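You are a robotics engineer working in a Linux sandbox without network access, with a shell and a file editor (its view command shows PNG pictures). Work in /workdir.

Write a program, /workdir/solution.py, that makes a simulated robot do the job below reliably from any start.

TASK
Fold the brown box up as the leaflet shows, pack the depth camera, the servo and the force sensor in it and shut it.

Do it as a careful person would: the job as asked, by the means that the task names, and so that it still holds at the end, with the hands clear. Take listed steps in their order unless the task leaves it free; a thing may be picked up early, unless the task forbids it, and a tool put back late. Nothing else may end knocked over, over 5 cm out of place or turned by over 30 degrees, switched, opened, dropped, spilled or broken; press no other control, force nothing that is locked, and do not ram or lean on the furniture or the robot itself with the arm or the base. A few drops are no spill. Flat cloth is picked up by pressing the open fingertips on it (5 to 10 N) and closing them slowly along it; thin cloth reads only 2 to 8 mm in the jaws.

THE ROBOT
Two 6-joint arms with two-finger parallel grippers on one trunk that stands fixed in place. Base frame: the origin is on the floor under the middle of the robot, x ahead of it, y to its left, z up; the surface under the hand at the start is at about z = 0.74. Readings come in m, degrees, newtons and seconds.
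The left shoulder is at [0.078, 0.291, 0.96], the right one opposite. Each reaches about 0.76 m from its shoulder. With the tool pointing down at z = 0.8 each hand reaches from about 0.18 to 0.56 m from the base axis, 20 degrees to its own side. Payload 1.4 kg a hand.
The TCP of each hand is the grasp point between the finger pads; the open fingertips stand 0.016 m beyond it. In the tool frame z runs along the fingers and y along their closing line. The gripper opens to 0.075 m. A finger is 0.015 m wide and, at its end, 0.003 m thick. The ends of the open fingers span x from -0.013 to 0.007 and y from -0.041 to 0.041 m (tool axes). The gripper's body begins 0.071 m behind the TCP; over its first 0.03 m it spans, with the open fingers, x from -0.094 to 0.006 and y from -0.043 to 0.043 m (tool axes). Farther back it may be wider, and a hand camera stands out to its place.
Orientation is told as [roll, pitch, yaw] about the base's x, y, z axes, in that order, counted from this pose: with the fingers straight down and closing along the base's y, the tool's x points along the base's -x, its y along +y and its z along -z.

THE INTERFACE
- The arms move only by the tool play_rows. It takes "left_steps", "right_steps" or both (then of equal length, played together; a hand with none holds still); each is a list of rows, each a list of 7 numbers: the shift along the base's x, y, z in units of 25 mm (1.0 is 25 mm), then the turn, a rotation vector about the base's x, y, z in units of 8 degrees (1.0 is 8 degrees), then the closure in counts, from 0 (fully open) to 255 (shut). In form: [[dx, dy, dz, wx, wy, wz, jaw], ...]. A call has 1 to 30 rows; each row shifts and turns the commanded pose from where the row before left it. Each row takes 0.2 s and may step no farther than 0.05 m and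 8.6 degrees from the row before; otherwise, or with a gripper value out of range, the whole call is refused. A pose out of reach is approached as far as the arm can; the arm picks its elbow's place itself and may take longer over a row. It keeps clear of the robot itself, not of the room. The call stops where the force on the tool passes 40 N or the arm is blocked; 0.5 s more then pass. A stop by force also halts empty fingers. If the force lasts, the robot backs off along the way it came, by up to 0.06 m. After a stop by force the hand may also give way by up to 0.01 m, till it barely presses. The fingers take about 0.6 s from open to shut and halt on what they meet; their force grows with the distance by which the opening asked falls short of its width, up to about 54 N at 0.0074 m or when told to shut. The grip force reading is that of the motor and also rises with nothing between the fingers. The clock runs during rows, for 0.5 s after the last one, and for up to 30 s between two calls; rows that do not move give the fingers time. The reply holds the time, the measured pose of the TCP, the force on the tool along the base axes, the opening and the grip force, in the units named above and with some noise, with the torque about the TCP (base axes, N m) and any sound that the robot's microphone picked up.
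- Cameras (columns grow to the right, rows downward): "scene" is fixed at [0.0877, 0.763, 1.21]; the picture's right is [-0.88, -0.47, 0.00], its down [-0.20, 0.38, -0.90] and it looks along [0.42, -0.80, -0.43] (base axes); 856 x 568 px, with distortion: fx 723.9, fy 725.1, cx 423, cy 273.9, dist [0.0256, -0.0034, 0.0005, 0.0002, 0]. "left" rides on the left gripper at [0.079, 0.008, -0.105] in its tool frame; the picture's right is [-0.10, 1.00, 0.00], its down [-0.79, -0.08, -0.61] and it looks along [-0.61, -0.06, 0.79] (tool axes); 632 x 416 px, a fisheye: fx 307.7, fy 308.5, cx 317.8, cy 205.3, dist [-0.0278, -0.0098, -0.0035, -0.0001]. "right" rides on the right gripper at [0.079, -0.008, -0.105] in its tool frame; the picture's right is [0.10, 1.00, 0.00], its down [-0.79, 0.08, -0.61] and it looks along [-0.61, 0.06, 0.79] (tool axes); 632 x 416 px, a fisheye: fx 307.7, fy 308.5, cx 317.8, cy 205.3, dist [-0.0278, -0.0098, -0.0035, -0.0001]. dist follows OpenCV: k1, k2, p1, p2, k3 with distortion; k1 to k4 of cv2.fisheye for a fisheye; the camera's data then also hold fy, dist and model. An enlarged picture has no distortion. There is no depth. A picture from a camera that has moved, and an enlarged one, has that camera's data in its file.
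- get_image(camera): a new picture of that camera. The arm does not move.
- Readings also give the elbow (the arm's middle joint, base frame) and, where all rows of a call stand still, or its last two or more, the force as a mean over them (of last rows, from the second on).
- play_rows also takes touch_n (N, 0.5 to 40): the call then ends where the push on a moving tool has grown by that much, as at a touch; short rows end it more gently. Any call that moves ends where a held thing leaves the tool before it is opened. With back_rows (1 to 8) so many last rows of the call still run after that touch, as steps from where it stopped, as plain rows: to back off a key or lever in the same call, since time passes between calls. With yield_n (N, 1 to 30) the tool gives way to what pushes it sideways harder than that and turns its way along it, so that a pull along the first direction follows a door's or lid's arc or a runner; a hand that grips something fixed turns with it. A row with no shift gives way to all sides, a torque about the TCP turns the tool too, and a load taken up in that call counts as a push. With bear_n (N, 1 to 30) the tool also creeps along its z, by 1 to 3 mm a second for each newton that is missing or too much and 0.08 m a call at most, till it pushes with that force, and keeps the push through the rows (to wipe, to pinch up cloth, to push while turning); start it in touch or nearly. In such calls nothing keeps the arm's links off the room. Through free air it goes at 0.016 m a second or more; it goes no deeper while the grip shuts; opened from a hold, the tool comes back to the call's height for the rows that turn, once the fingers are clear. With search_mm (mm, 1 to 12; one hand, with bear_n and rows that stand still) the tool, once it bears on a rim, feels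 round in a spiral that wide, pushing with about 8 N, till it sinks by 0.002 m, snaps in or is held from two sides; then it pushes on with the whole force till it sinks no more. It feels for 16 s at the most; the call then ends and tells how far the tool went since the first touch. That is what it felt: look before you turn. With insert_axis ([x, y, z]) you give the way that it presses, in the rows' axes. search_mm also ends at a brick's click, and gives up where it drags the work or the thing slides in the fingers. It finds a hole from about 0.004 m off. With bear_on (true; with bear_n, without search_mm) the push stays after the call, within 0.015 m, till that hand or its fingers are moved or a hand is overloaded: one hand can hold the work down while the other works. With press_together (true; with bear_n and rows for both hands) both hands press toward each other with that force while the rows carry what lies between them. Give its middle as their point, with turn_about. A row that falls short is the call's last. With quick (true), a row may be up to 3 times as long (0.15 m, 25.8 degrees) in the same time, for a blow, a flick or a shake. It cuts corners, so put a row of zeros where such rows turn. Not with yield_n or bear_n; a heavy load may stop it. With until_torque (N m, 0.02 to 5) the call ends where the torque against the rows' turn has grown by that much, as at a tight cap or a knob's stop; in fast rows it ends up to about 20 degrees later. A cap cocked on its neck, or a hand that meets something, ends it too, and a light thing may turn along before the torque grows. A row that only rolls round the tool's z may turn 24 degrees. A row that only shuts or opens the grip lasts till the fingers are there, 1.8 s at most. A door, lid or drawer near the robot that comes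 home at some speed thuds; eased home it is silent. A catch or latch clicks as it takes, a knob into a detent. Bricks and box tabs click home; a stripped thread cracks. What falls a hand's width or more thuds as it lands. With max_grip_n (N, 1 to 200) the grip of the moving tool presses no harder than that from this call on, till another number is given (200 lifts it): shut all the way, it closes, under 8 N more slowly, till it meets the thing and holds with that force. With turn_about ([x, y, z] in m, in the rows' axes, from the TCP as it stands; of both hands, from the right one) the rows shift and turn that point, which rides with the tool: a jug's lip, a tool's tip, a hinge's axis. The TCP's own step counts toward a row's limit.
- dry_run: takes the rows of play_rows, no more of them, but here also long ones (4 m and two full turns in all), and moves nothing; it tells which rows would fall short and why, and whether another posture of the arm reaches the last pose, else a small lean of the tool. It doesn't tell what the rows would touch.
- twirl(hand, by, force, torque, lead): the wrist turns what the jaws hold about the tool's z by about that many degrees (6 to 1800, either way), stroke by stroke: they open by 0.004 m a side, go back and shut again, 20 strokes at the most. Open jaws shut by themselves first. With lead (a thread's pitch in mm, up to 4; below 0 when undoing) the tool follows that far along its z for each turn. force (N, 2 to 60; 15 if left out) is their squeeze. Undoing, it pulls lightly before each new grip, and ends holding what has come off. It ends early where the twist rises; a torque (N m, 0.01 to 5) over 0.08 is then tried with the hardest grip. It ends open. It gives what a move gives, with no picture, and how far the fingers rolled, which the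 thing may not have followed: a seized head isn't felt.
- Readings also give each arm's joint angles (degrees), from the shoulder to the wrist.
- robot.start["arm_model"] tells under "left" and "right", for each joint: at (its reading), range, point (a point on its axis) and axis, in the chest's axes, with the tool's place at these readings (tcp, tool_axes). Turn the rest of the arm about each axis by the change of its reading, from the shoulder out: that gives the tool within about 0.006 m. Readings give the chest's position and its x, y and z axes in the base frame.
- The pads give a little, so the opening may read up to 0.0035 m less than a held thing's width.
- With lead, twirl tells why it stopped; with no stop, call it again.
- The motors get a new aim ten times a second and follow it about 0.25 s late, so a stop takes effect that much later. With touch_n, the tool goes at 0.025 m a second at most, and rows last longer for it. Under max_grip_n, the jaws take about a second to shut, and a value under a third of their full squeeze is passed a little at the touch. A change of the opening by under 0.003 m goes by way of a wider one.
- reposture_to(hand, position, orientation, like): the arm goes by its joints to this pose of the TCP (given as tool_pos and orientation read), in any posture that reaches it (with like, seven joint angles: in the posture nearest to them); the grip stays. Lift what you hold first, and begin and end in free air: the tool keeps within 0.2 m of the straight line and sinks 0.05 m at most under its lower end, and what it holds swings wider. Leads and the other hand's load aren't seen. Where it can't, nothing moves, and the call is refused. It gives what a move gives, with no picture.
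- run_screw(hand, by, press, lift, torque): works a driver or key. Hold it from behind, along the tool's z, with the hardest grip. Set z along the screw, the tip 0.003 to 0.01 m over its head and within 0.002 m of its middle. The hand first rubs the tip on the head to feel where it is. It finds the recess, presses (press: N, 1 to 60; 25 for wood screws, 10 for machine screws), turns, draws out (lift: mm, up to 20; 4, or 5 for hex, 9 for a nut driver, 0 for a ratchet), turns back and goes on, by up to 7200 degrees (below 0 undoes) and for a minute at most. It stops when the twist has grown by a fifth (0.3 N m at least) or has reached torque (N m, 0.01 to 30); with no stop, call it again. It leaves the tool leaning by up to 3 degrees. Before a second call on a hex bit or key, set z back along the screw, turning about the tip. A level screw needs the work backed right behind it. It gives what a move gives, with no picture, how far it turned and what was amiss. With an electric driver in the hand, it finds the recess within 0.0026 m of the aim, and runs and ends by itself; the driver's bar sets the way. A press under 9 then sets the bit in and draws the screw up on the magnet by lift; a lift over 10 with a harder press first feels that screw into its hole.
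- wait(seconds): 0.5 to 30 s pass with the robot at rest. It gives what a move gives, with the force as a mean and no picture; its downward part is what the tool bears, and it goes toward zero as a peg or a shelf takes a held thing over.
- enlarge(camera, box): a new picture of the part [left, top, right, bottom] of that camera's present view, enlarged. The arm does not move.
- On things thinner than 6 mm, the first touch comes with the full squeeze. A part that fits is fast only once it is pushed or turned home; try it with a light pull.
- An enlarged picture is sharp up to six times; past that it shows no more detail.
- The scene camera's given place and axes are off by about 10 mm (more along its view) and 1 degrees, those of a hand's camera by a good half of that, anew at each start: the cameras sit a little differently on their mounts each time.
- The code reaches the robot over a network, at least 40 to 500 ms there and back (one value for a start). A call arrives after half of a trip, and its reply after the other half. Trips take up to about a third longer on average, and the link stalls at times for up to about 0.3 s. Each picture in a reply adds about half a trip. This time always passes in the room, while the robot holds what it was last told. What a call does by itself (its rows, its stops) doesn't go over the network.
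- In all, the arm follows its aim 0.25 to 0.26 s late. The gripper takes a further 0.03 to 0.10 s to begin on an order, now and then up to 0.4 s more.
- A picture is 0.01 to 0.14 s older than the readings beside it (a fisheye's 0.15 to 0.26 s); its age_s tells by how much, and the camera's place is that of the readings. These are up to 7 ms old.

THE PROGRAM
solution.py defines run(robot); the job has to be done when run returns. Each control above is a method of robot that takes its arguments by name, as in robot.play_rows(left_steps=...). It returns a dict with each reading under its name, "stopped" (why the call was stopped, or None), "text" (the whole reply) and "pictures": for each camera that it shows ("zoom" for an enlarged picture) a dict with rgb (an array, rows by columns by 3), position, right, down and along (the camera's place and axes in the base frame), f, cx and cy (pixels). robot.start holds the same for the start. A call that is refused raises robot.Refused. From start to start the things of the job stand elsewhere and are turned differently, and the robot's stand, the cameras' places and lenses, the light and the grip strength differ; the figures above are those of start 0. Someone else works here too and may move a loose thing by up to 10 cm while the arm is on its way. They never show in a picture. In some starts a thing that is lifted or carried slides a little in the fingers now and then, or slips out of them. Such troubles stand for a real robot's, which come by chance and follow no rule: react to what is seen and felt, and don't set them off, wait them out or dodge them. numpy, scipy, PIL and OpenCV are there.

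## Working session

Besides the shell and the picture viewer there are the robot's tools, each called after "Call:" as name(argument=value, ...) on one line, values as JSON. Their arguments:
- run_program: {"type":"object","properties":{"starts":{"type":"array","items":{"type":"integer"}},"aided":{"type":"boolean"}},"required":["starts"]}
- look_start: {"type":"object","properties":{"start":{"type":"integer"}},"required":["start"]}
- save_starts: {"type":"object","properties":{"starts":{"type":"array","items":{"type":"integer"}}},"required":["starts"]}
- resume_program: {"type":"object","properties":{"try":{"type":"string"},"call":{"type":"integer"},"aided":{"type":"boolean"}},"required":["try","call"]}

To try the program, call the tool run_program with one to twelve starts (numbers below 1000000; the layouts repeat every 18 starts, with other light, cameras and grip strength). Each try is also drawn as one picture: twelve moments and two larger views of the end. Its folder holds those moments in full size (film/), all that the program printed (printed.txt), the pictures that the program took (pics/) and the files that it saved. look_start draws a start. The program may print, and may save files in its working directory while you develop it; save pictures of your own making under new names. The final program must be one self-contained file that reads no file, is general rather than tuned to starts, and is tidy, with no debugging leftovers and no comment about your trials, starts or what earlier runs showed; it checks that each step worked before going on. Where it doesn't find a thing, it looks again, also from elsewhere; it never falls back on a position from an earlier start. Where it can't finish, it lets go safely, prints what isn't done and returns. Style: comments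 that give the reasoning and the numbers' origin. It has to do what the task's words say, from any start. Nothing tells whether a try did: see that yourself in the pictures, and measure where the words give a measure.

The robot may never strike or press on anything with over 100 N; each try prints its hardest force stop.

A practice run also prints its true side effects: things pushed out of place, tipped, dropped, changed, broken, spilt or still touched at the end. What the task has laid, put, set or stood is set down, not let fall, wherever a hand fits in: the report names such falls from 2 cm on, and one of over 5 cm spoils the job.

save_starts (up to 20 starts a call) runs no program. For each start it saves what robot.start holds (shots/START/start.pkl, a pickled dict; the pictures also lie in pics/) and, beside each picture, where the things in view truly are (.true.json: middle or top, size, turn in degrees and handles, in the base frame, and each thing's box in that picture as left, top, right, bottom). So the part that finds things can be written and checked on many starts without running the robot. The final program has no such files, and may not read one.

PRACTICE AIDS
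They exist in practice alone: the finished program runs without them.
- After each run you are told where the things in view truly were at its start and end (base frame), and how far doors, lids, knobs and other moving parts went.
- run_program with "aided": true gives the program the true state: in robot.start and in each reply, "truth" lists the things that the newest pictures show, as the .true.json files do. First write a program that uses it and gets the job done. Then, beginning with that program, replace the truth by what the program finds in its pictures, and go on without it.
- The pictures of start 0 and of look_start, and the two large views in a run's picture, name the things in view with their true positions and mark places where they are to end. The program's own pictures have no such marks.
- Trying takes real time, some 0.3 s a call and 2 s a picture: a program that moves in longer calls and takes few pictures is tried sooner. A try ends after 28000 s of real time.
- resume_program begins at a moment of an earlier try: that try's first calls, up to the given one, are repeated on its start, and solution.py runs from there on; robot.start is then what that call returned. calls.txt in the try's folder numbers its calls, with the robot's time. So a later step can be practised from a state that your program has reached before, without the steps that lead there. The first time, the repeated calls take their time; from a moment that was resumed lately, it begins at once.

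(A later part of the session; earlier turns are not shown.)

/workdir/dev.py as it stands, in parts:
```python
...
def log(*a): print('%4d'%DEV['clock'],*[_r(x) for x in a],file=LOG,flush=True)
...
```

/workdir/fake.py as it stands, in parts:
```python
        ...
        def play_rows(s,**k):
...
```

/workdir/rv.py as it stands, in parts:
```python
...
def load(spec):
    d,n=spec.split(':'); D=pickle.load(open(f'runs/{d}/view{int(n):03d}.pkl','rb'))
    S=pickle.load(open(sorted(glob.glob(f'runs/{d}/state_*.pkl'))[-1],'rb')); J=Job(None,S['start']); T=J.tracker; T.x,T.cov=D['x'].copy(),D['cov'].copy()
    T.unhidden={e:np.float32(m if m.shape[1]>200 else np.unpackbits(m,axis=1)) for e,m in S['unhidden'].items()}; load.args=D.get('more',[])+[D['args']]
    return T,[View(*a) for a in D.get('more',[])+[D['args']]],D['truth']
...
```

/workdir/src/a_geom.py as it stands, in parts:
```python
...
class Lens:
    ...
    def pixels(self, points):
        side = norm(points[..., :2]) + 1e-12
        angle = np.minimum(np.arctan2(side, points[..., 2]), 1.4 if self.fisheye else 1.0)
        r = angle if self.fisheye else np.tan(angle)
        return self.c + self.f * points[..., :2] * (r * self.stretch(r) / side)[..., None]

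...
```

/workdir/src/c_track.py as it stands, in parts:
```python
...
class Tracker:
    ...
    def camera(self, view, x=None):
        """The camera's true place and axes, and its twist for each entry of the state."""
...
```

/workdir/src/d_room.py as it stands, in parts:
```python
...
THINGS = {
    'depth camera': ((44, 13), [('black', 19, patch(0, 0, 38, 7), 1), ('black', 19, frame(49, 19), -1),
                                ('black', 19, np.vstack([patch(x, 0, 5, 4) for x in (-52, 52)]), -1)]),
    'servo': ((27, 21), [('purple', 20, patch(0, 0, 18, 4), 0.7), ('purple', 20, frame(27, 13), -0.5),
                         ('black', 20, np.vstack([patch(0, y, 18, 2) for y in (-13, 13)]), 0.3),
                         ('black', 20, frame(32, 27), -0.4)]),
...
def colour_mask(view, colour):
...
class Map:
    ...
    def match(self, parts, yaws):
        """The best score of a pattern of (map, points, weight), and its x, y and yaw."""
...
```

```bash
cd /workdir && for s in 25 32 33 30; do echo $s $(awk '/RAISE_BACK/{f=1} f&&$2=="look"{match($0,/\[[^]]*\]/); printf "%s:%s ", $1, substr($0,RSTART,RLENGTH)}' runs/065_start$s/log.txt); done; V=1 FROM=2096 TO=2260 ./lg 065_start30 70 150 | grep  'TEXT\|PACK\|TROU'; ls runs/065_start30/film runs/065_start30/pics | head -20; python3 - <<'EOF'
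import pickle,glob
for n in range(142,164):
    try: d=pickle.load(open(f'/workdir/runs/065_start30/view{n:03d}.pkl','rb'))
    except Exception as e: continue
    T=d['truth']; print(n,T['brown box']['centre'],T['brown box']['yaw'],T['brown box']['old'],T['back wall']['now'],T['force sensor']['centre'])
EOF
```

```text
25 1848:[403 73 182] 1889:[404 77 183] 1914:[402 76 182] 1926:[404 77 182] 1949:[403 77 183] 1958:[403 78 183] 1988:[403 78 183] 2016:[406 76 183] 2028:[405 78 183] 2041:[405 76 183] 2074:[404 77 183] 2104:[405 77 183]
32 1863:[394 75 186] 1903:[394 74 186] 1926:[392 74 186] 1937:[393 75 186] 1966:[394 75 186] 1975:[394 76 186] 2006:[394 74 186] 2018:[395 75 186] 2051:[395 76 187] 2057:[394 75 186] 2061:[395 75 186] 2092:[394 74 186] 2121:[395 76 186]
33 1801:[404 68 182] 1843:[405 72 182] 1865:[404 72 182] 1876:[404 71 182] 1900:[405 71 182] 1909:[405 71 182] 1939:[407 71 181] 1948:[407 72 181] 1966:[406 71 181] 1999:[406 72 182] 2026:[403 69 181] 2059:[408 46 2] 2088:[408 31 2] 2116:[405 70 182] 2149:[405 71 182] 2189:[404 78 182] 2224:[405 52 2]
30 1912:[421 67 184] 1956:[419 70 184] 1984:[415 54 182] 1993:[416 54 182] 2022:[437 -19 202] 2034:[470 -93 208] 2069:[517 -151 207] 2081:[505 -152 207] 2105:[549 -212 207] 2116:[532 -215 208] 2138:[571 -278 207] 2147:[555 -280 208] 2168:[592 -342 207] 2180:[582 -346 208] 2201:[612 -412 207] 2212:[602 -414 208] 2239:[659 -464 204] 2251:[630 -482 206]
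2116 PACK servo
2147 PACK servo
2180 PACK servo
2212 PACK servo
runs/065_start30/film:
00_0s.png
01_68s.png
02_123s.png
03_220s.png
04_339s.png
05_519s.png
06_752s.png
07_932s.png
08_1152s.png
09_1494s.png
10_1836s.png
11_2251s.png

runs/065_start30/pics:
000_left.json
000_left.png
000_right.json
000_right.png
000_scene.json
142 [0.423, 0.07, 0.741] -177.0 0 90.6 [0.447, 0.315, 0.749]
143 [0.423, 0.07, 0.741] -177.0 0 43.0 [0.447, 0.315, 0.749]
144 [0.422, 0.055, 0.741] -178.0 0 42.0 [0.464, 0.086, 0.8]
145 [0.422, 0.055, 0.741] -178.0 0 42.0 [0.46, 0.071, 0.752]
146 [0.422, 0.055, 0.741] -178.0 0 42.0 [0.46, 0.071, 0.752]
147 [0.442, -0.019, 0.741] -159.0 0 41.0 [0.473, 0.01, 0.752]
148 [0.474, -0.092, 0.741] -153.0 0 40.1 [0.5, -0.055, 0.752]
149 [0.474, -0.092, 0.741] -153.0 0 40.1 [0.5, -0.055, 0.752]
150 [0.497, -0.163, 0.788] -154.0 0 39.6 [0.526, -0.136, 0.798]
151 [0.509, -0.157, 0.741] -153.0 0 39.6 [0.537, -0.129, 0.752]
152 [0.509, -0.157, 0.741] -153.0 0 39.6 [0.537, -0.129, 0.752]
153 [0.528, -0.224, 0.794] -154.0 0 39.3 [0.557, -0.203, 0.804]
154 [0.536, -0.22, 0.741] -153.0 0 39.2 [0.565, -0.199, 0.752]
155 [0.536, -0.22, 0.741] -153.0 0 39.2 [0.565, -0.199, 0.752]
156 [0.552, -0.289, 0.793] -153.0 0 38.9 [0.581, -0.273, 0.804]
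157 [0.559, -0.286, 0.741] -152.0 0 38.8 [0.587, -0.269, 0.752]
158 [0.559, -0.286, 0.741] -152.0 0 38.8 [0.587, -0.269, 0.752]
159 [0.573, -0.355, 0.793] -153.0 0 38.4 [0.601, -0.344, 0.804]
160 [0.584, -0.353, 0.741] -152.0 0 38.4 [0.612, -0.342, 0.752]
161 [0.584, -0.353, 0.741] -152.0 0 38.4 [0.612, -0.342, 0.752]
162 [0.594, -0.425, 0.793] -154.0 0 38.1 [0.621, -0.417, 0.804]
163 [0.603, -0.422, 0.741] -152.0 0 38.2 [0.63, -0.414, 0.752]
```

```bash
cd /workdir && V=1 FROM=2145 TO=2192 ./lg 065_start33 50 170 | grep -v 'settle\|resync\|bear\|travel'; V=1 FROM=1890 TO=1905 ./lg 065_start35 50 170 | grep -v 'settle\|resync\|bear'; cat src/c_track.py
```

```text
065_start33/log.txt
2149   look 166 L 146/206 [405 71 182] [3 -3 -0]  fl=10/25! w+=100/92! w-=101/89!
2171    . shut r [2 85 102] [-2 0 2] g 0 39 
2180    . shut r [4 46 79] [3 -12 20] g 71 0 ba=76 li=59 be+=138 w+=88
2188    . shut r [0 70 191] [1 -0 -2] g 0.2 45 
2189   look 167 L 93/162 FAIL [404 78 182] [3 -1 -0]  ba=78/76? li=22/55! fl=10/25! w+=100/89! w-=101/89!
2189 TROUBLE shut Trouble('the box is not as it was expected') [look]
2189 RECOVER
2192    . ease_off l [-2 -67 73] [1 0 -3] g 0.2 18 
065_start35/log.txt
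1890    . square_side l [67 -35 30] [-4 3 3] g 50 0 s+=90
1892    . square_side l [87 -35 63] [1 0 -2] g 50 0 s+=82
1893   look 118 L 168/171 [455 60 179] [0 -3 -1]  s+=83/82
1893 SQUARE_SIDE [side -1]
1893   use square_side left [-1 -10] [5.4 7.2 64.1] 0s
1901    . travel l [-90 -38 60] [-8 1 0] g 50 0 
1902   look 119 L 76/125 FAIL [457 60 179] [2 -3 -1] 
1902 TROUBLE square_side Trouble('the box is not as it was expected') [begin look]
1902 RECOVER
1905    . ease_off l [-86 -38 81] [-2 0 -2] g 50 0 


# ---------------------------------------------------------------- seeing
APEXES = np.array([[4.7, -39.8, 16], [4.7, 39.8, 16]]) * MM    # the open fingers' corners, tool axes


def tint(pictures):
    """A camera's colour cast. The white table is the bluest large thing that it sees."""
    rgb = np.float32([picture['rgb'][::4, ::4] for picture in pictures]).reshape(-1, 3)
    rgb = rgb[rgb.max(1) < 245]
    white = np.median(rgb[rgb[:, 2] >= np.percentile(rgb[:, 2], 85)], 0)
    return white / white.mean()


def brownness(rgb):
    """Card gives about 0.2 in any light, the table and the fingers about 0."""
    return (rgb[..., 0] - rgb[..., 2]) / (rgb.sum(-1) + 20)


def square(size):
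    return np.ones((size, size), np.uint8)


class View:
    """A picture of a hand's camera, with the arm's joints at that time. clear: where no hand can be."""

    def __init__(self, eye, picture, q, cast, clear=0):
        self.eye, self.q, self.lens = eye, q, Lens(picture)
        self.rgb = rgb = cv2.GaussianBlur(np.float32(picture['rgb']), (0, 0), 0.6) / np.float32(cast)
        soft = cv2.GaussianBlur(rgb, (0, 0), 1.0)
        card = (brownness(soft) > 0.1) & (soft[..., 1] > 0.55 * soft[..., 0]) & (soft[..., 0] > 20)
        level = max(np.percentile(np.r_[0, soft[..., 0][card]], 70), 0.6 * np.percentile(soft, 95))
        # Hands hide what lies behind them, so nothing is concluded where the picture is dark grey.
        dark = np.uint8(~card & (soft.max(2) < 0.56 * level))
        dark = cv2.dilate(cv2.morphologyEx(dark, cv2.MORPH_OPEN, square(5)), square(7), borderValue=1)
        self.free = np.float32(1 - dark * (1 - clear))
        self.card = (2 * np.float32(card) - 1) * self.free      # 1 card, -1 something else, 0 hidden


def edge_scores(view, at, normal, band, offsets, cut):
    """How well each edge's picture, shifted along its normal by each offset, is explained
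    by: card, then a dark cut of band pixels, then anything else."""
    if len(at) == 0:
        return np.zeros((0, len(offsets)))
    blur = max(1.0, 0.8 * (offsets[1] - offsets[0]))
    s = -3 * blur + np.linspace(0, 1, 12) * (band[:, None] + 6 * blur)
    card = 0.5 - 0.5 * np.tanh(0.85 * s / blur)
    beyond = 0.5 + 0.5 * np.tanh(0.85 * (s - band[:, None]) / blur)
    model = card + np.where(cut, 0.4, 1.0)[:, None] * (1 - card - beyond)
    basis = np.linalg.qr(np.stack([model, beyond], -1))[0]
    along = s[:, None, :, None] + offsets[None, :, None, None]
    pixels = at[:, None, None] + normal[:, None, None] * along
    seen = sample(view.rgb, pixels).astype(float)
    mean = seen.mean(2)
    gain = ((basis.transpose(0, 2, 1)[:, None] @ seen) ** 2).sum((2, 3)) / 12 - (mean ** 2).sum(-1)
    is_card = np.clip((brownness(seen[:, :, :2].mean(2)) - 0.06) / 0.05, 0, 1)
    return np.sqrt(np.maximum(gain, 0)) / (norm(mean) + 30) * is_card * sample(view.free, pixels[:, :, 8])


def finger_apex(bright, near):
    """The pixel of a fingertip, in the brightest of many pictures: only the hand stays dark."""
    left, top, zoom = int(near[0]) - 45, int(near[1]) - 40, 4
    patch = cv2.resize(bright[top:top + 100, left:left + 90], None, fx=zoom, fy=zoom)
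    level = (np.percentile(patch[-20 * zoom:], 10) + np.median(patch[:50 * zoom])) / 2
    labels = cv2.connectedComponents(np.uint8(patch < level))[1]
    rows, cols = np.nonzero(labels == np.bincount(labels[-1], minlength=2)[1:].argmax() + 1)
    tip = np.array([cols[rows < rows.min() + 3 * zoom].mean(), rows.min()])
    return (tip + 0.5) / zoom - 0.5 + [left, top]


class Tracker:
    """One iterated Kalman filter for both arms' errors and the box's state."""

    ARM = len(Chain.SPREAD)
    BOX = slice(2 * ARM, 2 * ARM + 5 + len(PANELS))
    PLACE = BOX.start + np.array([0, 1, 5])
    JITTER = np.r_[[0.5 * MM] * 3, [0.002] * 3]     # what the error model leaves unexplained

    def __init__(self, chains, mounts):
        self.chains, self.mounts, self.unhidden, self.fixed = chains, mounts, {}, {}
        self.x = np.r_[Chain.USUAL, Chain.USUAL, np.zeros(11 + len(PANELS))]
        self.cov = np.diag(np.r_[Chain.SPREAD, Chain.SPREAD, [1e-4] * (5 + len(PANELS)), self.JITTER] ** 2)

    def arm_slice(self, eye):
        return slice(eye * self.ARM, (eye + 1) * self.ARM)

    def errors(self, eye):
        return self.x[self.arm_slice(eye)]

    def shape(self):
        return Shape(self.x[self.BOX].copy())

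    def reset(self, index, value, spread):
        self.x[index] = value
        self.cov[index, :] = self.cov[:, index] = 0
        self.cov[index, index] = np.square(spread)

    def crease(self, name):
        return self.BOX.start + 5 + PANELS[name].index

    def spread(self, name):
        """How unsure a crease's angle is, in degrees."""
        return np.degrees(np.sqrt(self.cov[self.crease(name), self.crease(name)]))

    def guess(self, name, angle, spread):
        self.reset(self.crease(name), np.radians(angle), np.radians(spread))

    def loosen(self):
        """Since the last look the box may have been moved, and its bent creases may have crept."""
        self.reset(self.PLACE, self.x[self.PLACE], [0.02, 0.02, 0.1])
        creases = np.arange(self.BOX.start + 6, self.BOX.stop)
        self.cov[creases, creases] += (0.02 * (np.abs(self.x[creases]) > 0.02)) ** 2
        self.fix(self.fixed)

    def fix(self, angles):
        """From now on these creases can't move."""
        self.fixed = angles
        for name, angle in angles.items():
            self.guess(name, angle, 0.5)

    def camera(self, view, x=None):
        """The camera's true place and axes, and its twist for each entry of the state."""
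        x = self.x if x is None else x
        err, chain = x[self.arm_slice(view.eye)], self.chains[view.eye]
        p, R, axes, points = chain.true(view.q, err)
        at, facing = self.mounts[view.eye]
        R = rot(x[-3:]) @ R
        place = p + x[-6:-3] + R @ (at + err[17:20])
        twists = np.zeros((6, len(x)))
        twists[:, self.arm_slice(view.eye)] = np.hstack([
            spins(axes, points), shifts(np.eye(3)), spins(np.eye(3), points[0]),
            (spins(axes, points) * chain.levers(p, R, axes, points))[:, 1:], shifts(R.T), spins(R.T, place)])
        twists[:, -6:] = np.hstack([shifts(np.eye(3)), spins(np.eye(3), p)])
        return place, R @ rot(err[20:23]) @ facing, twists

    def correct(self, H, miss, noise):
        """A plain Kalman step for measurements that differ by miss from what was expected."""
        gain = self.cov @ H.T @ np.linalg.inv(H @ self.cov @ H.T + np.eye(len(miss)) * noise ** 2)
        self.x += gain @ miss
        self.cov -= gain @ H @ self.cov
        self.cov = (self.cov + self.cov.T) / 2

    def see_fingers(self, views):
        """Ties a camera to its hand by where its views show the open fingertips."""
        eye, lens, bright = views[0].eye, views[0].lens, np.max([view.rgb.max(2) for view in views], 0)
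        self.unhidden[eye] = np.float32(cv2.erode(np.uint8(bright > 0.55 * np.percentile(bright, 75)), square(9)))
        at, facing = self.mounts[eye]
        mount = np.arange(17, 23) + eye * self.ARM

        def apexes(err):
            return lens.pixels((APEXES - at - err[:3]) @ rot(err[3:]) @ facing).ravel()

        now = apexes(self.x[mount])
        H = np.zeros((4, len(self.x)))
        H[:, mount] = np.array([apexes(self.x[mount] + 1e-5 * way) - now for way in np.eye(6)]).T / 1e-5
        self.correct(H, np.r_[finger_apex(bright, now[:2]), finger_apex(bright, now[2:])] - now, 0.7)

    @staticmethod
    def silhouette(view, state):
        place, axes = view.camera
        shape, drawn = Shape(state), np.zeros(view.card.shape, np.uint8)
        points = np.einsum('nij,nj->ni', shape.R[RIM_PANEL], RIM_AT) + shape.t[RIM_PANEL]
        pixels = np.int32(view.lens.pixels((points - place) @ axes) * 4)
        for loop in np.split(pixels, np.flatnonzero(np.diff(RIM_PANEL)) + 1):
            cv2.fillPoly(drawn, [loop], 1, shift=2)
        return drawn

    def overlap(self, view, state):
        """How well the box's silhouette in a state covers the card in the view, in pixels."""
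        drawn = self.silhouette(view, state)
        return cv2.mean(view.card, drawn)[0] * cv2.countNonZero(drawn)

    def slide(self, view, x, first):
        """Moves the box over the table, in steps from first down, till its silhouette fits."""
        x = x.copy()
        view.camera = self.camera(view, x)[:2]
        state, best = x[self.BOX], self.overlap(view, x[self.BOX])
        way = Shape(state).R[0][:2, 0]
        # Shifts, and turns about the front wall, the base and the lid.
        moves = np.array([[1, 0, 0], [0, 1, 0], [0.7, 0.7, 0], [0.7, -0.7, 0]] + [[*way * k, 6] for k in (-0.7, 0, 1)])
        while first > 1.5 * MM:
            tries = np.tile(state, (2 * len(moves), 1))
            tries[:, [0, 1, 5]] += np.vstack([moves, -moves]) * first
            scores = [self.overlap(view, tried) for tried in tries]
            if max(scores) > best + 30:
                state[:], best = tries[np.argmax(scores)], max(scores)
            else:
                first /= 2
        return x

    def expect(self, view, x, panels=None):
        """The edges that the view should show in state x, and how they move with the state."""
        place, axes, twists = self.camera(view, x)
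        shape = Shape(x[self.BOX])
        rim, far, out, along, use = shape.edges(place)

        def pixels(points):
            return view.lens.pixels((points - place) @ axes)

        use &= sample(view.free, pixels(rim)) > 0.99
        keep = np.flatnonzero(use if panels is None else use & panels[EDGE_PANEL])
        nearer = rim[keep] + np.where(EDGE_CUT[keep, None], -out[keep], 4 * unit(place - rim[keep])) * MM
        keep = keep[~shape.hides(place, nearer, EDGE_PANEL[keep])]
        rim, far, out, along = rim[keep], far[keep], out[keep], along[keep]
        at = pixels(rim)
        slope = np.stack([pixels(rim + 1e-5 * way) - at for way in np.eye(3)], -1) / 1e-5
        normal = unit(np.einsum('nij,nj->ni', slope, along))[:, ::-1] * [1, -1]
        pull = np.einsum('ni,nij->nj', normal, slope)
        sign = np.sign((pull * out).sum(1))[:, None]
        normal, pull = normal * sign, pull * sign
        band = np.abs(dot(pull, far - rim))
        # A panel seen edge-on shows only its cut: then whichever side has card counts as its face.
        beyond = at + normal * band[:, None]
        swap = ((dot(out, unit(cross(cross(along, place - rim), along))) > 0.98)
                & (sample(view.card, beyond + 3 * normal) > sample(view.card, at - 3 * normal)))[:, None]
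        at, normal, pull = np.where(swap, beyond, at), np.where(swap, -normal, normal), np.where(swap, -pull, pull)
        wrench = np.hstack([pull, cross(rim, pull)])
        H = -wrench @ twists
        H[:, self.BOX] = wrench @ shape.twists() * np.c_[np.ones((len(keep), 6)), HANGS_ON[EDGE_PANEL[keep]]]
        return keep, at, normal, band, H

    def scan(self, view, x, name, angles, panels):
        """How well a view bears out each of a crease's angles, going by the edges of some panels."""
        x, k, scores = x.copy(), self.crease(name), []
        view.camera = self.camera(view, x)[:2]
        for x[k] in angles:
            keep, at, normal, band, _ = self.expect(view, x, panels)
            edges = edge_scores(view, at, normal, band, np.arange(-1.5, 1.6, 1), EDGE_CUT[keep]).max(1)
            crowd = np.exp(-(norm(at[:, None] - at) / 6) ** 2).sum(1)
            scores.append(((np.clip(edges / 0.12, 0, 1.5) - 0.35) / crowd).sum() + self.overlap(view, x[self.BOX]) / 60)
        return np.array(scores)

    def fit(self, view, x, reach, panels=None):
        """Fits the state to the view's edges, sought within each reach (pixels) in turn.
        Gives the state, its covariance, the edges in view and which of them were found."""
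        x, prior = x.copy(), np.linalg.inv(self.cov)
        for radius in reach:
            keep, at, normal, band, H = self.expect(view, x, panels)
            step = max(0.5, radius / 12)
            offsets = np.arange(-radius, radius + 0.01, step)
            score = edge_scores(view, at, normal, band, offsets, EDGE_CUT[keep])
            # Beyond an edge of the silhouette there should be no more card.
            view.camera, beyond = self.camera(view, x)[:2], at + normal * (band[:, None] + 4)
            outer = sample(self.silhouette(view, x[self.BOX]), beyond) == 0
            farther = beyond[:, None, None] + normal[:, None, None] * (offsets[:, None] + [1, 5, 9])[..., None]
            score *= 1 - 0.7 * outer[:, None] * (sample(view.card, farther).max(2) > 0)
            best = np.clip((score * (1 - 0.4 * (offsets / radius) ** 2)).argmax(1), 1, len(offsets) - 2)
            low, top, high = (score[np.arange(len(keep)), best + k] for k in (-1, 0, 1))
            miss = offsets[best] + step * np.clip(0.5 * (high - low) / np.maximum(2 * top - low - high, 1e-6), -1, 1)
            trust = np.clip((top - 0.02) / 0.06, 0, 1)
            # Neighbouring points err alike, so each counts for less than its own noise would allow.
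            noise, change = max(2.0, radius / 2), np.zeros(len(x))
            for scale in (4, 2, 1, 1, 1):
                left = miss - H @ change
                weight = trust / (1 + (left / (scale * max(0.8, radius / 6))) ** 2) ** 2 / noise ** 2
                info = prior + (H.T * weight) @ H
                change = np.linalg.solve(info, (H.T * weight) @ miss + prior @ (self.x - x))
            x += change
        return x, np.linalg.inv(info), keep, (np.abs(left) < 1.5) & (trust > 0.3), outer

    def follow(self, *views):
        """Updates the state from views of the box at rest. False, with nothing changed, if none bears it out."""
        def hanging(names):
            return HANGS_ON[:, [PANELS[name].index - 1 for name in names]].any(1)

        doubt = [name for name in list(PANELS)[1:] if self.spread(name) > 5]
        before, fits = (self.x.copy(), self.cov.copy()), [self.x] * len(views)
        for first in (16 * MM, 64 * MM):
            self.reset(np.arange(-6, 0), 0, self.JITTER)
            fits = [self.fit(view, self.slide(view, x, first), (14, 8, 5), ~hanging(doubt))[0] for view, x in zip(views, fits)]
            for done, name in enumerate(doubt, 1):
                k, spread = self.crease(name), np.radians(self.spread(name))
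                angles = self.x[k] + np.arange(-3 * spread, 3 * spread, np.radians(2))
                angles, panels = angles[(angles > -0.4) & (angles < 2.2)], hanging([name]) & ~hanging(doubt[done:])
                scores = sum(self.scan(view, x, name, angles, panels) for view, x in zip(views, fits))
                for x in fits:
                    x[k] = angles[np.argmax(scores - ((angles - self.x[k]) / spread) ** 2)]
                self.reset(k, x[k], np.radians(2.5))
            borne = False
            for view, x in zip(views, fits):
                self.reset(np.arange(-6, 0), 0, self.JITTER)
                x, cov, keep, found, outer = self.fit(view, x, (8, 5, 3, 3))
                view.last = x, keep, found, outer
                if found[outer].sum() > max(40, 0.7 * outer.sum()):
                    self.x, self.cov, borne = x, cov, True
            if borne:
                return True
            self.x, self.cov = before[0].copy(), before[1].copy()
        return False
```

```bash
cd /workdir && cat rv.py; python3 rv.py 065_start35:119 065_start35:128 2>&1 | tail -5; cat src/d_room.py
```

```text
# rv.py RUN_startN:view ... : redo follow offline, draw to v/a.jpg
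from off import *
def load(spec):
    d,n=spec.split(':'); D=pickle.load(open(f'runs/{d}/view{int(n):03d}.pkl','rb'))
    S=pickle.load(open(sorted(glob.glob(f'runs/{d}/state_*.pkl'))[-1],'rb')); J=Job(None,S['start']); T=J.tracker; T.x,T.cov=D['x'].copy(),D['cov'].copy()
    T.unhidden={e:np.float32(m if m.shape[1]>200 else np.unpackbits(m,axis=1)) for e,m in S['unhidden'].items()}; load.args=D.get('more',[])+[D['args']]
    return T,[View(*a) for a in D.get('more',[])+[D['args']]],D['truth']
def errs(T,x,tr):
    S=Shape(x[T.BOX]); b=tr['brown box']
    return np.r_[(x[T.PLACE][:2]-b['centre'][:2])*1e3,(np.degrees(x[T.PLACE][2])-b['yaw']+180)%360-180].round(),['%s=%.0f/%.0f%s'%(n,S.angle[PANELS[n].index],tr[k]['now'],'?'*tr[k]['old']) for k,n in NAMES.items() if k in tr and abs(S.angle[PANELS[n].index]-tr[k]['now'])>2.5]
if __name__=='__main__':
    ims=[]
    for spec in sys.argv[1:]:
        T,vs,tr=load(spec); ok=T.follow(*vs); print(spec,ok,*errs(T,vs[-1].last[0],tr))
        for v in vs[-2:]:
            x,keep,found,outer=v.last; ims.append(draw(T,v,x,found,keep,spec+' %d/%d'%(found[outer].sum(),outer.sum())))
    sheet(ims,min(2,len(ims)))
065_start35:119 False [ 2. -3. -1.] []
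065_start35:128 True [ 1. -2. -1.] []


# ---------------------------------------------------------------- finding things on the table
def patch(x, y, half_x, half_y):
    """Points (m) that fill a rectangle given in mm."""
    return (np.mgrid[-half_x:half_x + 0.1:2, -half_y:half_y + 0.1:2].reshape(2, -1).T + [x, y]) * MM


def ring(radius):
    angles = np.linspace(0, 2 * np.pi, 48, endpoint=False)
    return np.c_[np.cos(angles), np.sin(angles)] * radius * MM


def frame(half_x, half_y):
    """Points along a rectangle's four sides, as many on each."""
    run, ends = np.tile(np.linspace(-0.7, 0.7, 12), 2), np.repeat([1, -1], 12)
    return np.vstack([np.c_[run, ends], np.c_[ends, run]]) * [half_x, half_y] * MM


# name: half its size in mm (the jaws close along the second), and its looks as
# (colour, height in mm, points, weight): where that colour should be, and where it should not.
THINGS = {
    'depth camera': ((44, 13), [('black', 19, patch(0, 0, 38, 7), 1), ('black', 19, frame(49, 19), -1),
                                ('black', 19, np.vstack([patch(x, 0, 5, 4) for x in (-52, 52)]), -1)]),
    'servo': ((27, 21), [('purple', 20, patch(0, 0, 18, 4), 0.7), ('purple', 20, frame(27, 13), -0.5),
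                         ('black', 20, np.vstack([patch(0, y, 18, 2) for y in (-13, 13)]), 0.3),
                         ('black', 20, frame(32, 27), -0.4)]),
    'force sensor': ((24, 24), [('red', 10, ring(21), 1), ('red', 10, ring(32), -0.7)]),
}
LEAFLET_LEAN = np.radians(30)      # the leaflet is an A3 sheet that leans back on a stand


def colour_mask(view, colour):
    soft = cv2.GaussianBlur(view.rgb, (0, 0), 1.0)
    r, g, b = soft.transpose(2, 0, 1)
    if colour == 'red':
        red = cv2.morphologyEx(np.uint8(r > 1.65 * g + 8), cv2.MORPH_CLOSE, square(7))
        for rim in cv2.findContours(red, cv2.RETR_EXTERNAL, cv2.CHAIN_APPROX_SIMPLE)[0]:
            cv2.fillConvexPoly(red, cv2.convexHull(rim), 1)       # the ring and the plate in it
        return red
    if colour == 'purple':
        return (b > 1.2 * g + 6) & (r > 1.02 * g)
    return r < 0.5 * cv2.morphologyEx(r, cv2.MORPH_CLOSE, square(91))


class Map:
    """A grid of places over the table, onto which views are thrown at any height."""

    def __init__(self, tracker, views, middle=(0.52, 0), half=(0.42, 0.68), cell=4 * MM):
        self.views, self.cell, self.allowed = views, cell, True
        self.cameras = [tracker.camera(view)[:2] for view in views]
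        self.unhidden = [tracker.unhidden.get(view.eye) for view in views]
        lines = [np.arange(at - by, at + by, cell) for at, by in zip(middle, half)]
        self.places = np.stack(np.meshgrid(*lines, [TABLE], indexing='ij'), -1)[:, :, 0]

    def share(self, images, shown, height):
        """The images' mean on the level at a height (mm); near views count for more."""
        total, count = 0, 0.5
        for image, seen, view, (place, axes) in zip(images, shown, self.views, self.cameras):
            rays = (self.places + Z * height * MM - place) @ axes
            pixels, weight = view.lens.pixels(rays), norm(rays) ** -3
            total += weight * sample(np.float32(image * seen), pixels)
            count += weight * sample(seen, pixels)
        return np.float32(total / count)

    def card(self, height):
        return self.share([view.card for view in self.views], [view.free for view in self.views], height)

    def colour(self, colour, height):
        return self.share([colour_mask(view, colour) for view in self.views], self.unhidden, height)

    def match(self, parts, yaws):
        """The best score of a pattern of (map, points, weight), and its x, y and yaw."""
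        found = []
        for yaw in np.radians(yaws):
            score = 0
            for image, points, weight in parts:
                cells = np.rint(points @ rot(Z * yaw)[:2, :2].T / self.cell).astype(int)
                reach = np.abs(cells).max()
                kernel = np.zeros((2 * reach + 1,) * 2, np.float32)
                np.add.at(kernel, tuple(cells.T + reach), weight / len(points))
                score += cv2.filter2D(image, -1, kernel, borderType=cv2.BORDER_CONSTANT)
            score = cv2.GaussianBlur(score, (0, 0), 2 * MM / self.cell) * self.allowed
            found.append((score.max(), *self.places.reshape(-1, 3)[score.argmax(), :2], yaw))
        return max(found)[0], np.array(max(found)[1:])

    def find_box(self, state):
        """The place of the box, folded as in state, or None."""
        shape = Shape(np.r_[0, 0, -TABLE, 0, 0, 0, state[6:]])
        grid = np.mgrid[-140:140:7, -170:280:7, 0:1].reshape(3, -1).T
        points = np.vstack([shape.point(name, grid[inside(panel.outline, grid * MM)]) for name, panel in PANELS.items()])
        level = np.rint(points[:, 2] / 0.025) * 25
        score, place = self.match([(self.card(height), points[level == height, :2], np.mean(level == height))
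                                   for height in set(level)], range(0, 360, 4))
        return place if score > 0.4 else None

    def find_thing(self, name):
        """A thing's place, or None."""
        (long, wide), looks = THINGS[name]
        maps = {key: self.colour(*key) for key in {look[:2] for look in looks}}
        score, place = self.match([(maps[look[:2]], *look[2:]) for look in looks], range(0, 180 if long > wide else 1, 4))
        self.score = score
        return place if score > 0.35 else None

    def find_leaflet(self):
        """Points all over the leaflet, found by its four brown drawings and the paper beside them."""
        sin, cos = np.sin(LEAFLET_LEAN), np.cos(LEAFLET_LEAN)
        parts = []
        for up, brown, paper in ((40, (100, -100), (160, 50, -50, -150)), (70, (100, -100), (160, 30, -50, -150)),
                                 (145, (-151,), (-206, -101)), (223, (147,), (203, 98))):
            for spots, weight in ((brown, 1), (paper, -0.25)):
                points = np.vstack([patch(up * sin, across, 0, 18 * abs(weight)) for across in spots])
                parts.append((self.card(up * cos), points, weight * len(spots) / 9))
        score, (x, y, yaw) = self.match(parts, range(-70, 71, 3))
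        self.score = score
        up, across = np.mgrid[0:305:16j, -210:210:22j].reshape(2, -1) * MM
        points = np.c_[up * sin, across, up * cos] @ rot(Z * yaw).T + [x, y, TABLE]
        return points if score > 0.45 else points[:0]

    def find_edge(self):
        """The table's near edge, where the dark floor begins: its normal and its distance from the origin."""
        light = self.share([view.rgb[..., 0] / np.percentile(view.rgb, 95) for view in self.views], self.unhidden, 0)
        x, y, yaw = self.match([(light, patch(10 * s, 0, 2, 350), s) for s in (1, -1)], range(-60, 61))[1]
        inward = np.array([np.cos(yaw), np.sin(yaw)])
        return inward, inward @ [x, y]
```

View /workdir/v/a.jpg

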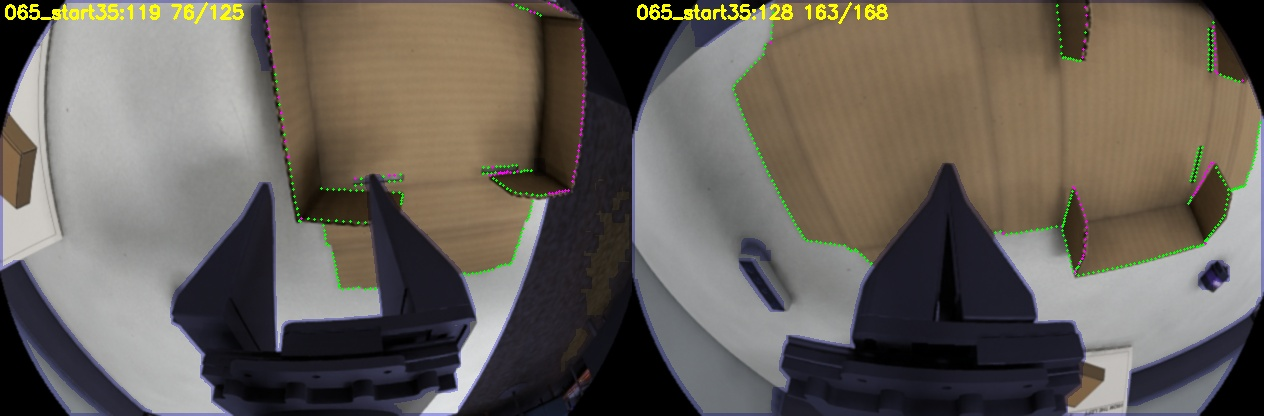

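```bash
cd /workdir && cat off.py | head -40; cat > t12.py <<'EOF'
from rv import *
import sys
T,vs,tr=load(sys.argv[1]); name=sys.argv[2]; c=np.array(tr[name]['centre']); ims=[]
for v in vs:
    p,A=T.camera(v)[:2]; px=v.lens.pixels(((c-p)@A)[None])[0]
    if 0<px[0]<632 and 0<px[1]<416:
        m=np.float32(colour_mask(v,THINGS[name][1][0][0]))
        im=cv2.getRectSubPix(np.uint8(np.clip(v.rgb,0,255)),(90,90),tuple(px)); mm=cv2.getRectSubPix(np.uint8(m*155+T.unhidden[v.eye]*100),(90,90),tuple(px))
        ims.append(cv2.resize(np.vstack([im,np.dstack([mm]*3)]),None,fx=2,fy=2))
cv2.imwrite('v/b.jpg',np.hstack(ims)[...,::-1])
EOF
python3 t12.py 065_start24:17 "force sensor"
```

```text
# offline helpers
import pickle,sys,time,glob,json
for f in sorted(glob.glob('/workdir/src/*.py')): exec(compile(open(f).read(),f,'exec'))
np.set_printoptions(precision=2,suppress=True,linewidth=200)
NAMES={'front wall':'front','wall top':'top','inner wall':'inner','back wall':'back','lid':'lid','lid flap':'flap'}
for _s,_n in ((1,'right'),(-1,'left')):
    for _a,_b in (('side','side'),('front ear','front ear'),('back ear','back ear'),('lid wing','wing')): NAMES[_n+' '+_a]=(_b,_s)
def true_state(T):
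    b=T['brown box']; x=np.zeros(5+len(PANELS)); x[:2]=b['centre'][:2]; x[5]=np.radians(b['yaw'])
    for k,n in NAMES.items():
        if k in T: x[5+PANELS[n].index]=np.radians(T[k]['now'])
    return x
def draw(T,v,x,found=None,keep0=None,text=''):
    im=np.uint8(np.clip(v.rgb[...,::-1]*(1-.3*(1-v.free[...,None])*[0,1,1]),0,255)).copy(); keep,at=T.expect(v,x)[:2]
    ok=set(keep0[found]) if found is not None else set()
    for k,p in zip(keep,at): cv2.circle(im,tuple(np.int32(p*4)),4,(0,255,0) if k in ok else (255,0,255),-1,shift=2)
    cv2.putText(im,text,(4,18),0,.6,(0,255,255),2); return im
def sheet(ims,cols=3,f='v/a.jpg',w=None):
    ims=[cv2.resize(i,(w,w*i.shape[0]//i.shape[1]),interpolation=cv2.INTER_AREA) if w else i for i in ims]
    while len(ims)%cols: ims.append(ims[0]*0)
    cv2.imwrite(f,np.vstack([np.hstack(ims[i:i+cols]) for i in range(0,len(ims),cols)]))Traceback (most recent call last):
  File "/workdir/t12.py", line 8, in <module>
    im=cv2.getRectSubPix(np.uint8(np.clip(v.rgb,0,255)),(90,90),tuple(px)); mm=cv2.getRectSubPix(np.uint8(m*155+T.unhidden[v.eye]*100),(90,90),tuple(px))
                                                                                                                ~~~~~~~~~~^^^^^^^
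KeyError: 1
```

View /workdir/v/b.jpg

```text
The path /workdir/v/b.jpg does not exist. Please provide a valid path.
```

```bash
cd /workdir && sed -i 's/^for v in vs:/for e in (0,1):\n    if e not in T.unhidden:\n        x,c0=T.x.copy(),T.cov.copy(); T.see_fingers([v for v in vs if v.eye==e]); T.x,T.cov=x,c0\nfor v in vs:/' t12.py && python3 t12.py 065_start24:17 "force sensor"
```

```text
(no output)
```

View /workdir/v/b.jpg

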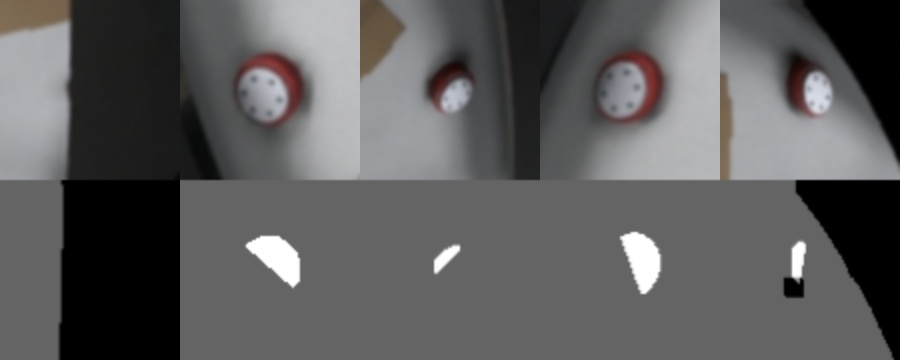

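```bash
cd /workdir && cat > ct <<'EOF'
#!/usr/bin/env python3
# ct RUN: per start the rest angles after each try of each crease
import sys,glob,re
for f in sorted(glob.glob(f'/workdir/runs/{sys.argv[1]}*/log.txt')):
    out=[];key=None;last=None
    for l in open(f):
        w=l.split()
        if not w[0].isdigit(): continue
        if w[1]=='TROUBLE': out.append('!T%s '%w[0]); key=None
        elif w[1] in('EXC','DONE'): out.append(' '+' '.join(w[:6]))
        elif w[1]=='TEXT':
            if 'limit at' in l: out.append('*')
        elif w[1].isupper() and w[1] not in('STAGE','PLACE'):
            m=re.match(r' *\d+ (BITE|PUSH_EAR|SQUARE_SIDE) \[?([a-z ]+?) ?(-?1\])? ?\d*$',l.strip())
            key=(''.join(x[0] for x in m.group(2).split())+'+-'['-' in m.group(3)] if m.group(3) else m.group(2)[:2]) if m else None
            name=('sq' if w[1][:2]=='SQ' else '')+key if m else w[1].lower().replace('set_aside','aside')[:7]
            out.append(',' if name==last and m else ' '+name+':'*bool(m)); last=name; out.append(''); cur=len(out)-1
        elif w[1]=='look' and key:
            m=re.search(re.escape(' '+key)+r'=(-?\d+)(?:/(-?\d+)(\??)(!?))?',l)
            if m: out[cur]=m.group(1)+('/'+m.group(2) if m.group(4) else '')
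            if key=='to':
                m2=re.search(r' in=(-?\d+)(?:/(-?\d+))?',l)
                if m and m2: out[cur]='%d'%(int(m.group(1))+int(m2.group(1)))+('/%s+%s'%(m.group(2),m2.group(2)) if m.group(2) else '')
    print(f.split('/')[-2][9:],''.join(out).replace(' survey',''))
EOF
chmod +x ct; ./ct 065 | sed 's/raise_f.*latch//; s/raise_b.*//' | cut -c1-420; V=1 FROM=1836 TO=1857 ./lg 065_start26 12 260; V=1 FROM=812 TO=822 ./lg 065_start34 12 260;  V=1 FROM=1095 TO=1116 ./lg 065_start26 14 160 | grep -v settle
```

```text
24  130 EXC find the force sensor
25  aside drag s+:-0*,-0,3,24,79 s-:5,21,21,22,22,31,78,84 be+:86 be-:88 fe+:87 fe-:91 sqs+:81 sqs-:85 to:-3/1+-0,8/8+4,16/9+10  w+:22,21,85,96 w-:13,36,85,95 fl:10,34,67 
26  aside aside drag drag s+:4,24,23,31,81 s-:15,16,15,15,26,27,28,73,82 be+:88 be-:28/6!T1115  recover be-:29 drag be-:92 fe+:95/92 fe-:90 sqs-:83 to:0/3+0,2/4+1,12/7+6 raise_f crease_ roll_ov****!T1836  recover!T1856  recover roll_ov 1987 EXC roll the inner wall
27  aside aside drag drag s+:12,27,28,28*,28*,28,28,28,28,28,27,28,28,27,28,31 1056 EXC fold a side up
28  aside drag s+:21,21,22,63,80/84 s-:7,21,35,83 be+:86 be-:88 fe+:90 fe-:90 sqs-:83 to:12/5+10,26/6+22  1349 EXC click the tabs home
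29  aside aside drag s+:8,23,29/26,27,27,27,28,30,30 drag s+:23,30,27,30/27,27*,30,79 s-:12,17,18,24,25,25,24,24,35,78,84 be+:89 be-:84,89 fe+:93 fe-:89 sqs+:80 sqs-:84 to:13/6+10 raise_f crease_ roll_ov**** roll_ov****!T2159  recover!T2171  recover 2200 EXC roll the inner wall
30  aside aside drag** s+:11,19,23,39,39*,83 s-:9,10,19*,24,40,84 be+:86 be-:89 fe+:86 fe-:91 sqs-:84 to:6/7+2,6/7+2  w+:-1*,17,26,42,96 w-:11,21,20,21/25,23/27,34,87 fl:11,36,62 
31  aside aside drag drag s+:6,24,25,25,25*,24,24,25,24,24,25,23,24,25*,30,30 933 EXC fold a side up
32  aside drag s+:18,18,24,24*,24,24,24*,22,21,24,24,32,79 s-:6,21,37,83 be+:87 be-:85 fe+:84,90 fe-:91 sqs+:80 sqs-:85 to:10/4+10,22/5+20  w+:26,26,94 w-:11,33,88 fl:30,65 
33  aside drag s+:12,28,26,31,79 s-:13,18,26,28,26,28*,20,33,77,82 be+:82,88 be-:87 fe+:88 fe-:90 sqs+:82 sqs-:84 to:10/1+12,24/1+27  w+:31,93 w-:12,36,37*,89 fl:14,20,54 
34  aside aside drag drag s+:21,21,35,73/80,77/83 s-:4,8,21,26,35*,31*,31 drag s-:**!T821  recover s-:32,34,34*,37,30,34,81 be+:89 be-:90 fe+:88 fe-:90 sqs+:84 sqs-:82 to:-3/2+-2,-3/2+-2,19/20+-1 raise_f crease_ roll_ov**** roll_ov****!T1794  recover!T1810  recover 1835 EXC roll the inner wall
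35  aside drag s+:21,22,22,22,22,23,23,34,80 s-:!T694  recover drag s-:2,16,16*,16/20,16*,16/19,17,19,18,19,17,18,36,78,83 be+:85 be-:88 fe+:92 fe-:90 sqs+:83 sqs-:!T1902  recover sqs-:!T1992  recover sqs-:!T2077  recover sqs-:!T2166  recover 2211 EXC square a side Trouble('it
065_start26/log.txt
1836   look 121 L 38/142,77/130 FAIL [429 137 195] [-10 32 -0]  fr=110/52! to=54/52 in=84/10! s+=93/82! fe+=105/92! s-=79/84! fe-=105/90!
1836 TROUBLE roll_over Trouble('the box is not as it was expected') [look_across look]
1836 RECOVER
1844    . ease_off r [-51 -21 72] [-0 1 -2] g 0 46 
1848    . travel l [103 -317 215] [3 -0 2] g 75.1 0 
1856 TEXT None [right hand out of reach, approached as far as the arm can: row 29 (row 29: joint 4 at its end (1 is at the shoulder); short by 0.005 m and 1.0 degrees)]
1856   resync right play [65.1 65.9 34] 15.1
1856    . travel r [237 446 259] [3 -0 1] g 0 46 
1856 TROUBLE recover Trouble('the right arm was held up on its way') [look_round park travel]
1856 RECOVER
065_start34/log.txt
 814 TEXT stopped in row 3 (left hand): the force on the tool passed its limit at 44 N (the readings are from after the stop); the commanded pose is now the measured one []
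 814   resync left play [-10.2 -6.8 -57.9] 31.8
 814    . bite l [-103 -46 15] [-4 4 19] g 61.3 0 s-=34
 814   use look_across left [30 0] [10.1 11.4 8.8] 0s
 815    . travel l [-131 -41 18] [-9 3 21] g 75 0 
 816   use look_across left [-20 -50] [1.6 33.9 21.3] 0s
 819    . travel l [-63 -45 14] [-6 10 32] g 74.9 0 
 820   resync left travel [-17.1 4.5 -0.3] 3.8
 821 TEXT stopped in row 1 (left hand): the force on the tool passed its limit at 40 N (the readings are from after the stop); the commanded pose is now the measured one []
 821   resync left play [-8 -3.1 5] 2.8
 821    . travel l [-72 -37 20] [1 2 7] g 75 0 
 821 TROUBLE bite Trouble('the left arm was held up on its way') [look_across travel]
065_start26/log.txt
1095    . push_ear r [-98 112 9] [-4 -4 12] g 35.8 0 
1107    . push_ear r [-87 62 13] [-0 -13 10] g 36.6 2 s-=97 be-=17
1114 TEXT stopped in row 3 (right hand): the held thing left the tool; the commanded pose is now the measured one []
1114   resync right play [39.6 22.3 -28.6] 12.6
1114    . push_ear r [-86 66 17] [-3 -4 2] g 35.7 0 s-=100 be-=6
1115   look 75 R 33/40 FAIL [446 121 195] [-4 -15 2]  s-=94/99! be-=28/6!
1115 TROUBLE push_ear Trouble('the box is not as it was expected') [look]
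1115 RECOVER
```

```bash
cd /workdir && python3 - <<'EOF'
import re,glob,numpy as np
rows=[]
for d in sorted(glob.glob('runs/065_start*')):
    ts=[float(l.split()[1]) for l in open(d+'/calls.txt') if l[0].isdigit() and 'play_rows' in l]
    ts=np.array(ts); th=None;k=0;prev=None
    for l in open(d+'/log.txt'):
        w=l.split()
        if w[1]=='BITE': th=None;k=0;prev=None;side='side' in l
        elif '. bite' in l and side:
            m=re.search(r'\] \[(.*?)\] g (\S+) (\S+) ?(.*)',l); a=re.findall(r's[+-]=(-?\d+)',m.group(4)); g,f=float(m.group(2)),float(m.group(3))
            new=int(a[0]) if a else th
            i=np.flatnonzero(ts.astype(int)==int(w[0]))
            if th is not None and len(i)==1 and g<72 and prev and prev[1]>=3 and 25<th<50: rows.append((new-th,ts[i[0]]-ts[i[0]-1],prev[1],f,prev[0]-g,k))
            if new is not None: k+=1
            th=new;prev=(g,f)
R=np.array(rows); hop=R[:,0]<0
print(len(R),hop.sum())
for n,s in(('hop',hop),('ok',R[:,0]>2)): print(n,'dur',np.percentile(R[s,1],[10,50,90]).round(2),'grip before',np.percentile(R[s,2],[10,50,90]),'after',np.percentile(R[s,3],[10,50,90]),'dgap',np.percentile(R[s,4],[10,50,90]).round(1))
for lo,hi in((3,5),(5,7),(7,9),(9,11),(11,13),(13,30)): s=(R[:,2]>=lo)&(R[:,2]<hi); print(lo,hi,s.sum(),hop[s].mean().round(2))
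for k in range(1,12): s=R[:,5]==k; print('k',k,s.sum(),hop[s].mean().round(2),end='; ')
EOF
head -5 runs/065_start31/calls.txt
```

```text
957 193
hop dur [1.4 1.7 2.2] grip before [4. 7. 9.] after [0. 3. 9.] dgap [1.4 2.6 5.2]
ok dur [1.4  1.5  1.99] grip before [ 6.  9. 12.] after [ 5.  8. 11.] dgap [0.4 1.4 2.2]
3 5 70 0.3
5 7 181 0.35
7 9 245 0.27
9 11 271 0.14
11 13 126 0.04
13 30 64 0.02
k 1 101 0.07; k 2 107 0.16; k 3 109 0.21; k 4 107 0.29; k 5 105 0.24; k 6 104 0.28; k 7 97 0.22; k 8 77 0.23; k 9 60 0.17; k 10 49 0.1; k 11 39 0.13; 1 2.6 s play_rows
2 3.9 s wait
3 4.0 s get_image
4 4.1 s get_image
5 8.5 s play_rows
```

```bash
cd /workdir && python3 - <<'EOF'
import re,glob,numpy as np
for d in sorted(glob.glob('runs/065_start*')):
    rows=[]
    ts=[float(l.split()[1]) for l in open(d+'/calls.txt') if l[0].isdigit() and 'play_rows' in l]
    ts=np.array(ts); th=None;k=0;prev=None
    for l in open(d+'/log.txt'):
        w=l.split()
        if w[1]=='BITE': th=None;k=0;prev=None;side='side' in l
        elif '. bite' in l and side:
            m=re.search(r'\] \[(.*?)\] g (\S+) (\S+) ?(.*)',l); a=re.findall(r's[+-]=(-?\d+)',m.group(4)); g,f=float(m.group(2)),float(m.group(3))
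            new=int(a[0]) if a else th
            i=np.flatnonzero(ts.astype(int)==int(w[0]))
            if th is not None and len(i)==1 and g<72 and prev and prev[1]>=3 and 25<th<50 and k<7: rows.append((new-th,ts[i[0]]-ts[i[0]-1],prev[1],f,prev[0]-g,k))
            if new is not None: k+=1
            th=new;prev=(g,f)
    if not rows: continue
    R=np.array(rows); hop=R[:,0]<0
    print(d[-2:],'hop',np.sort(R[hop,1]).round(1)[:40],'ok',np.percentile(R[R[:,0]>2,1],[10,50,90]).round(1),len(R))
EOF
```

```text
25 hop [1.4 1.9 1.9 2.1] ok [1.4 1.5 1.9] 25
26 hop [1.6 1.6 1.7 2.2 2.3] ok [1.6 1.6 2.2] 35
27 hop [1.3 1.3 1.6 1.6 1.6 1.6 1.6 1.6 1.6 1.6 1.6 1.6 1.6 1.6 1.6 1.7 1.7 1.7
 1.7 2.1 2.1 2.2 2.2 2.2 2.2] ok [1.6 1.7 2.1] 77
28 hop [1.6 1.6 1.7 1.7 1.7] ok [1.6 1.7 2.1] 25
29 hop [1.5 1.5 1.5 1.5 1.5 1.5 1.5 1.5 1.5 1.5 1.5 1.5 1.6 1.9 2.  2.  2.  2.
 2.  2.  2.1] ok [1.5 1.5 2. ] 111
30 hop [1.5] ok [1.4 1.4 1.9] 31
31 hop [1.3 1.4 1.4 1.4 1.4 1.4 1.4 1.4 1.4 1.4 1.4 1.4 1.4 1.9 1.9 1.9 1.9 1.9
 1.9 1.9 2. ] ok [1.4 1.4 1.5] 72
32 hop [1.3 1.4 1.4 1.4 1.4 1.4 1.4 1.4 1.9 1.9 1.9 1.9 1.9] ok [1.3 1.4 1.5] 58
33 hop [1.3 1.3 1.3 1.4 1.8 1.8 1.9 1.9 1.9] ok [1.3 1.4 1.9] 54
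34 hop [1.1 1.4 1.4 1.4 1.9 1.9 1.9 2.  2.  2. ] ok [1.4 1.4 1.9] 69
35 hop [1.4 1.5 1.7 1.7 1.7 1.7 1.7 1.7 1.8 1.8 1.8 1.8 1.8 1.8 1.9 2.2 2.2 2.3] ok [1.7 1.8 2.2] 76
```

```bash
cd /workdir && cat > solution.py <<'EOF'
import numpy as np
def run(robot):
    f=open('log.txt','w'); t=[0]; d=[1]
    def call(gaps,move=.12,**k):
        r=robot.play_rows(left_steps=[[0,d[0]*move,0,0,0,0,255*(1-g/75)] for g in gaps],**k); dt=r['clock']-t[0]; t[0]=r['clock']
        return '%.1f:%+.1f/%.0f'%(dt,r['left_finger_gap']*1e3-gaps[-1],r['left_finger_force'])
    for name,per,n,move in (('const',0,8,.12),('0.4',.4,24,.04),('0.6',.6,16,.04),('1.0',1,12,.04),('still .4',.4,8,0),('one row 1.5',None,14,.1)):
        call([75]*4,0); call([68]*4,0); g=68; o=[]; d[0]*=-1
        for i in range(n):
            gs=[g-1.5] if per is None else list(g-per*np.arange(1,5)); g=gs[-1]; o.append(call(gs,move))
        print(name,*o,file=f,flush=True)
EOF
```

```text
(no output)
```

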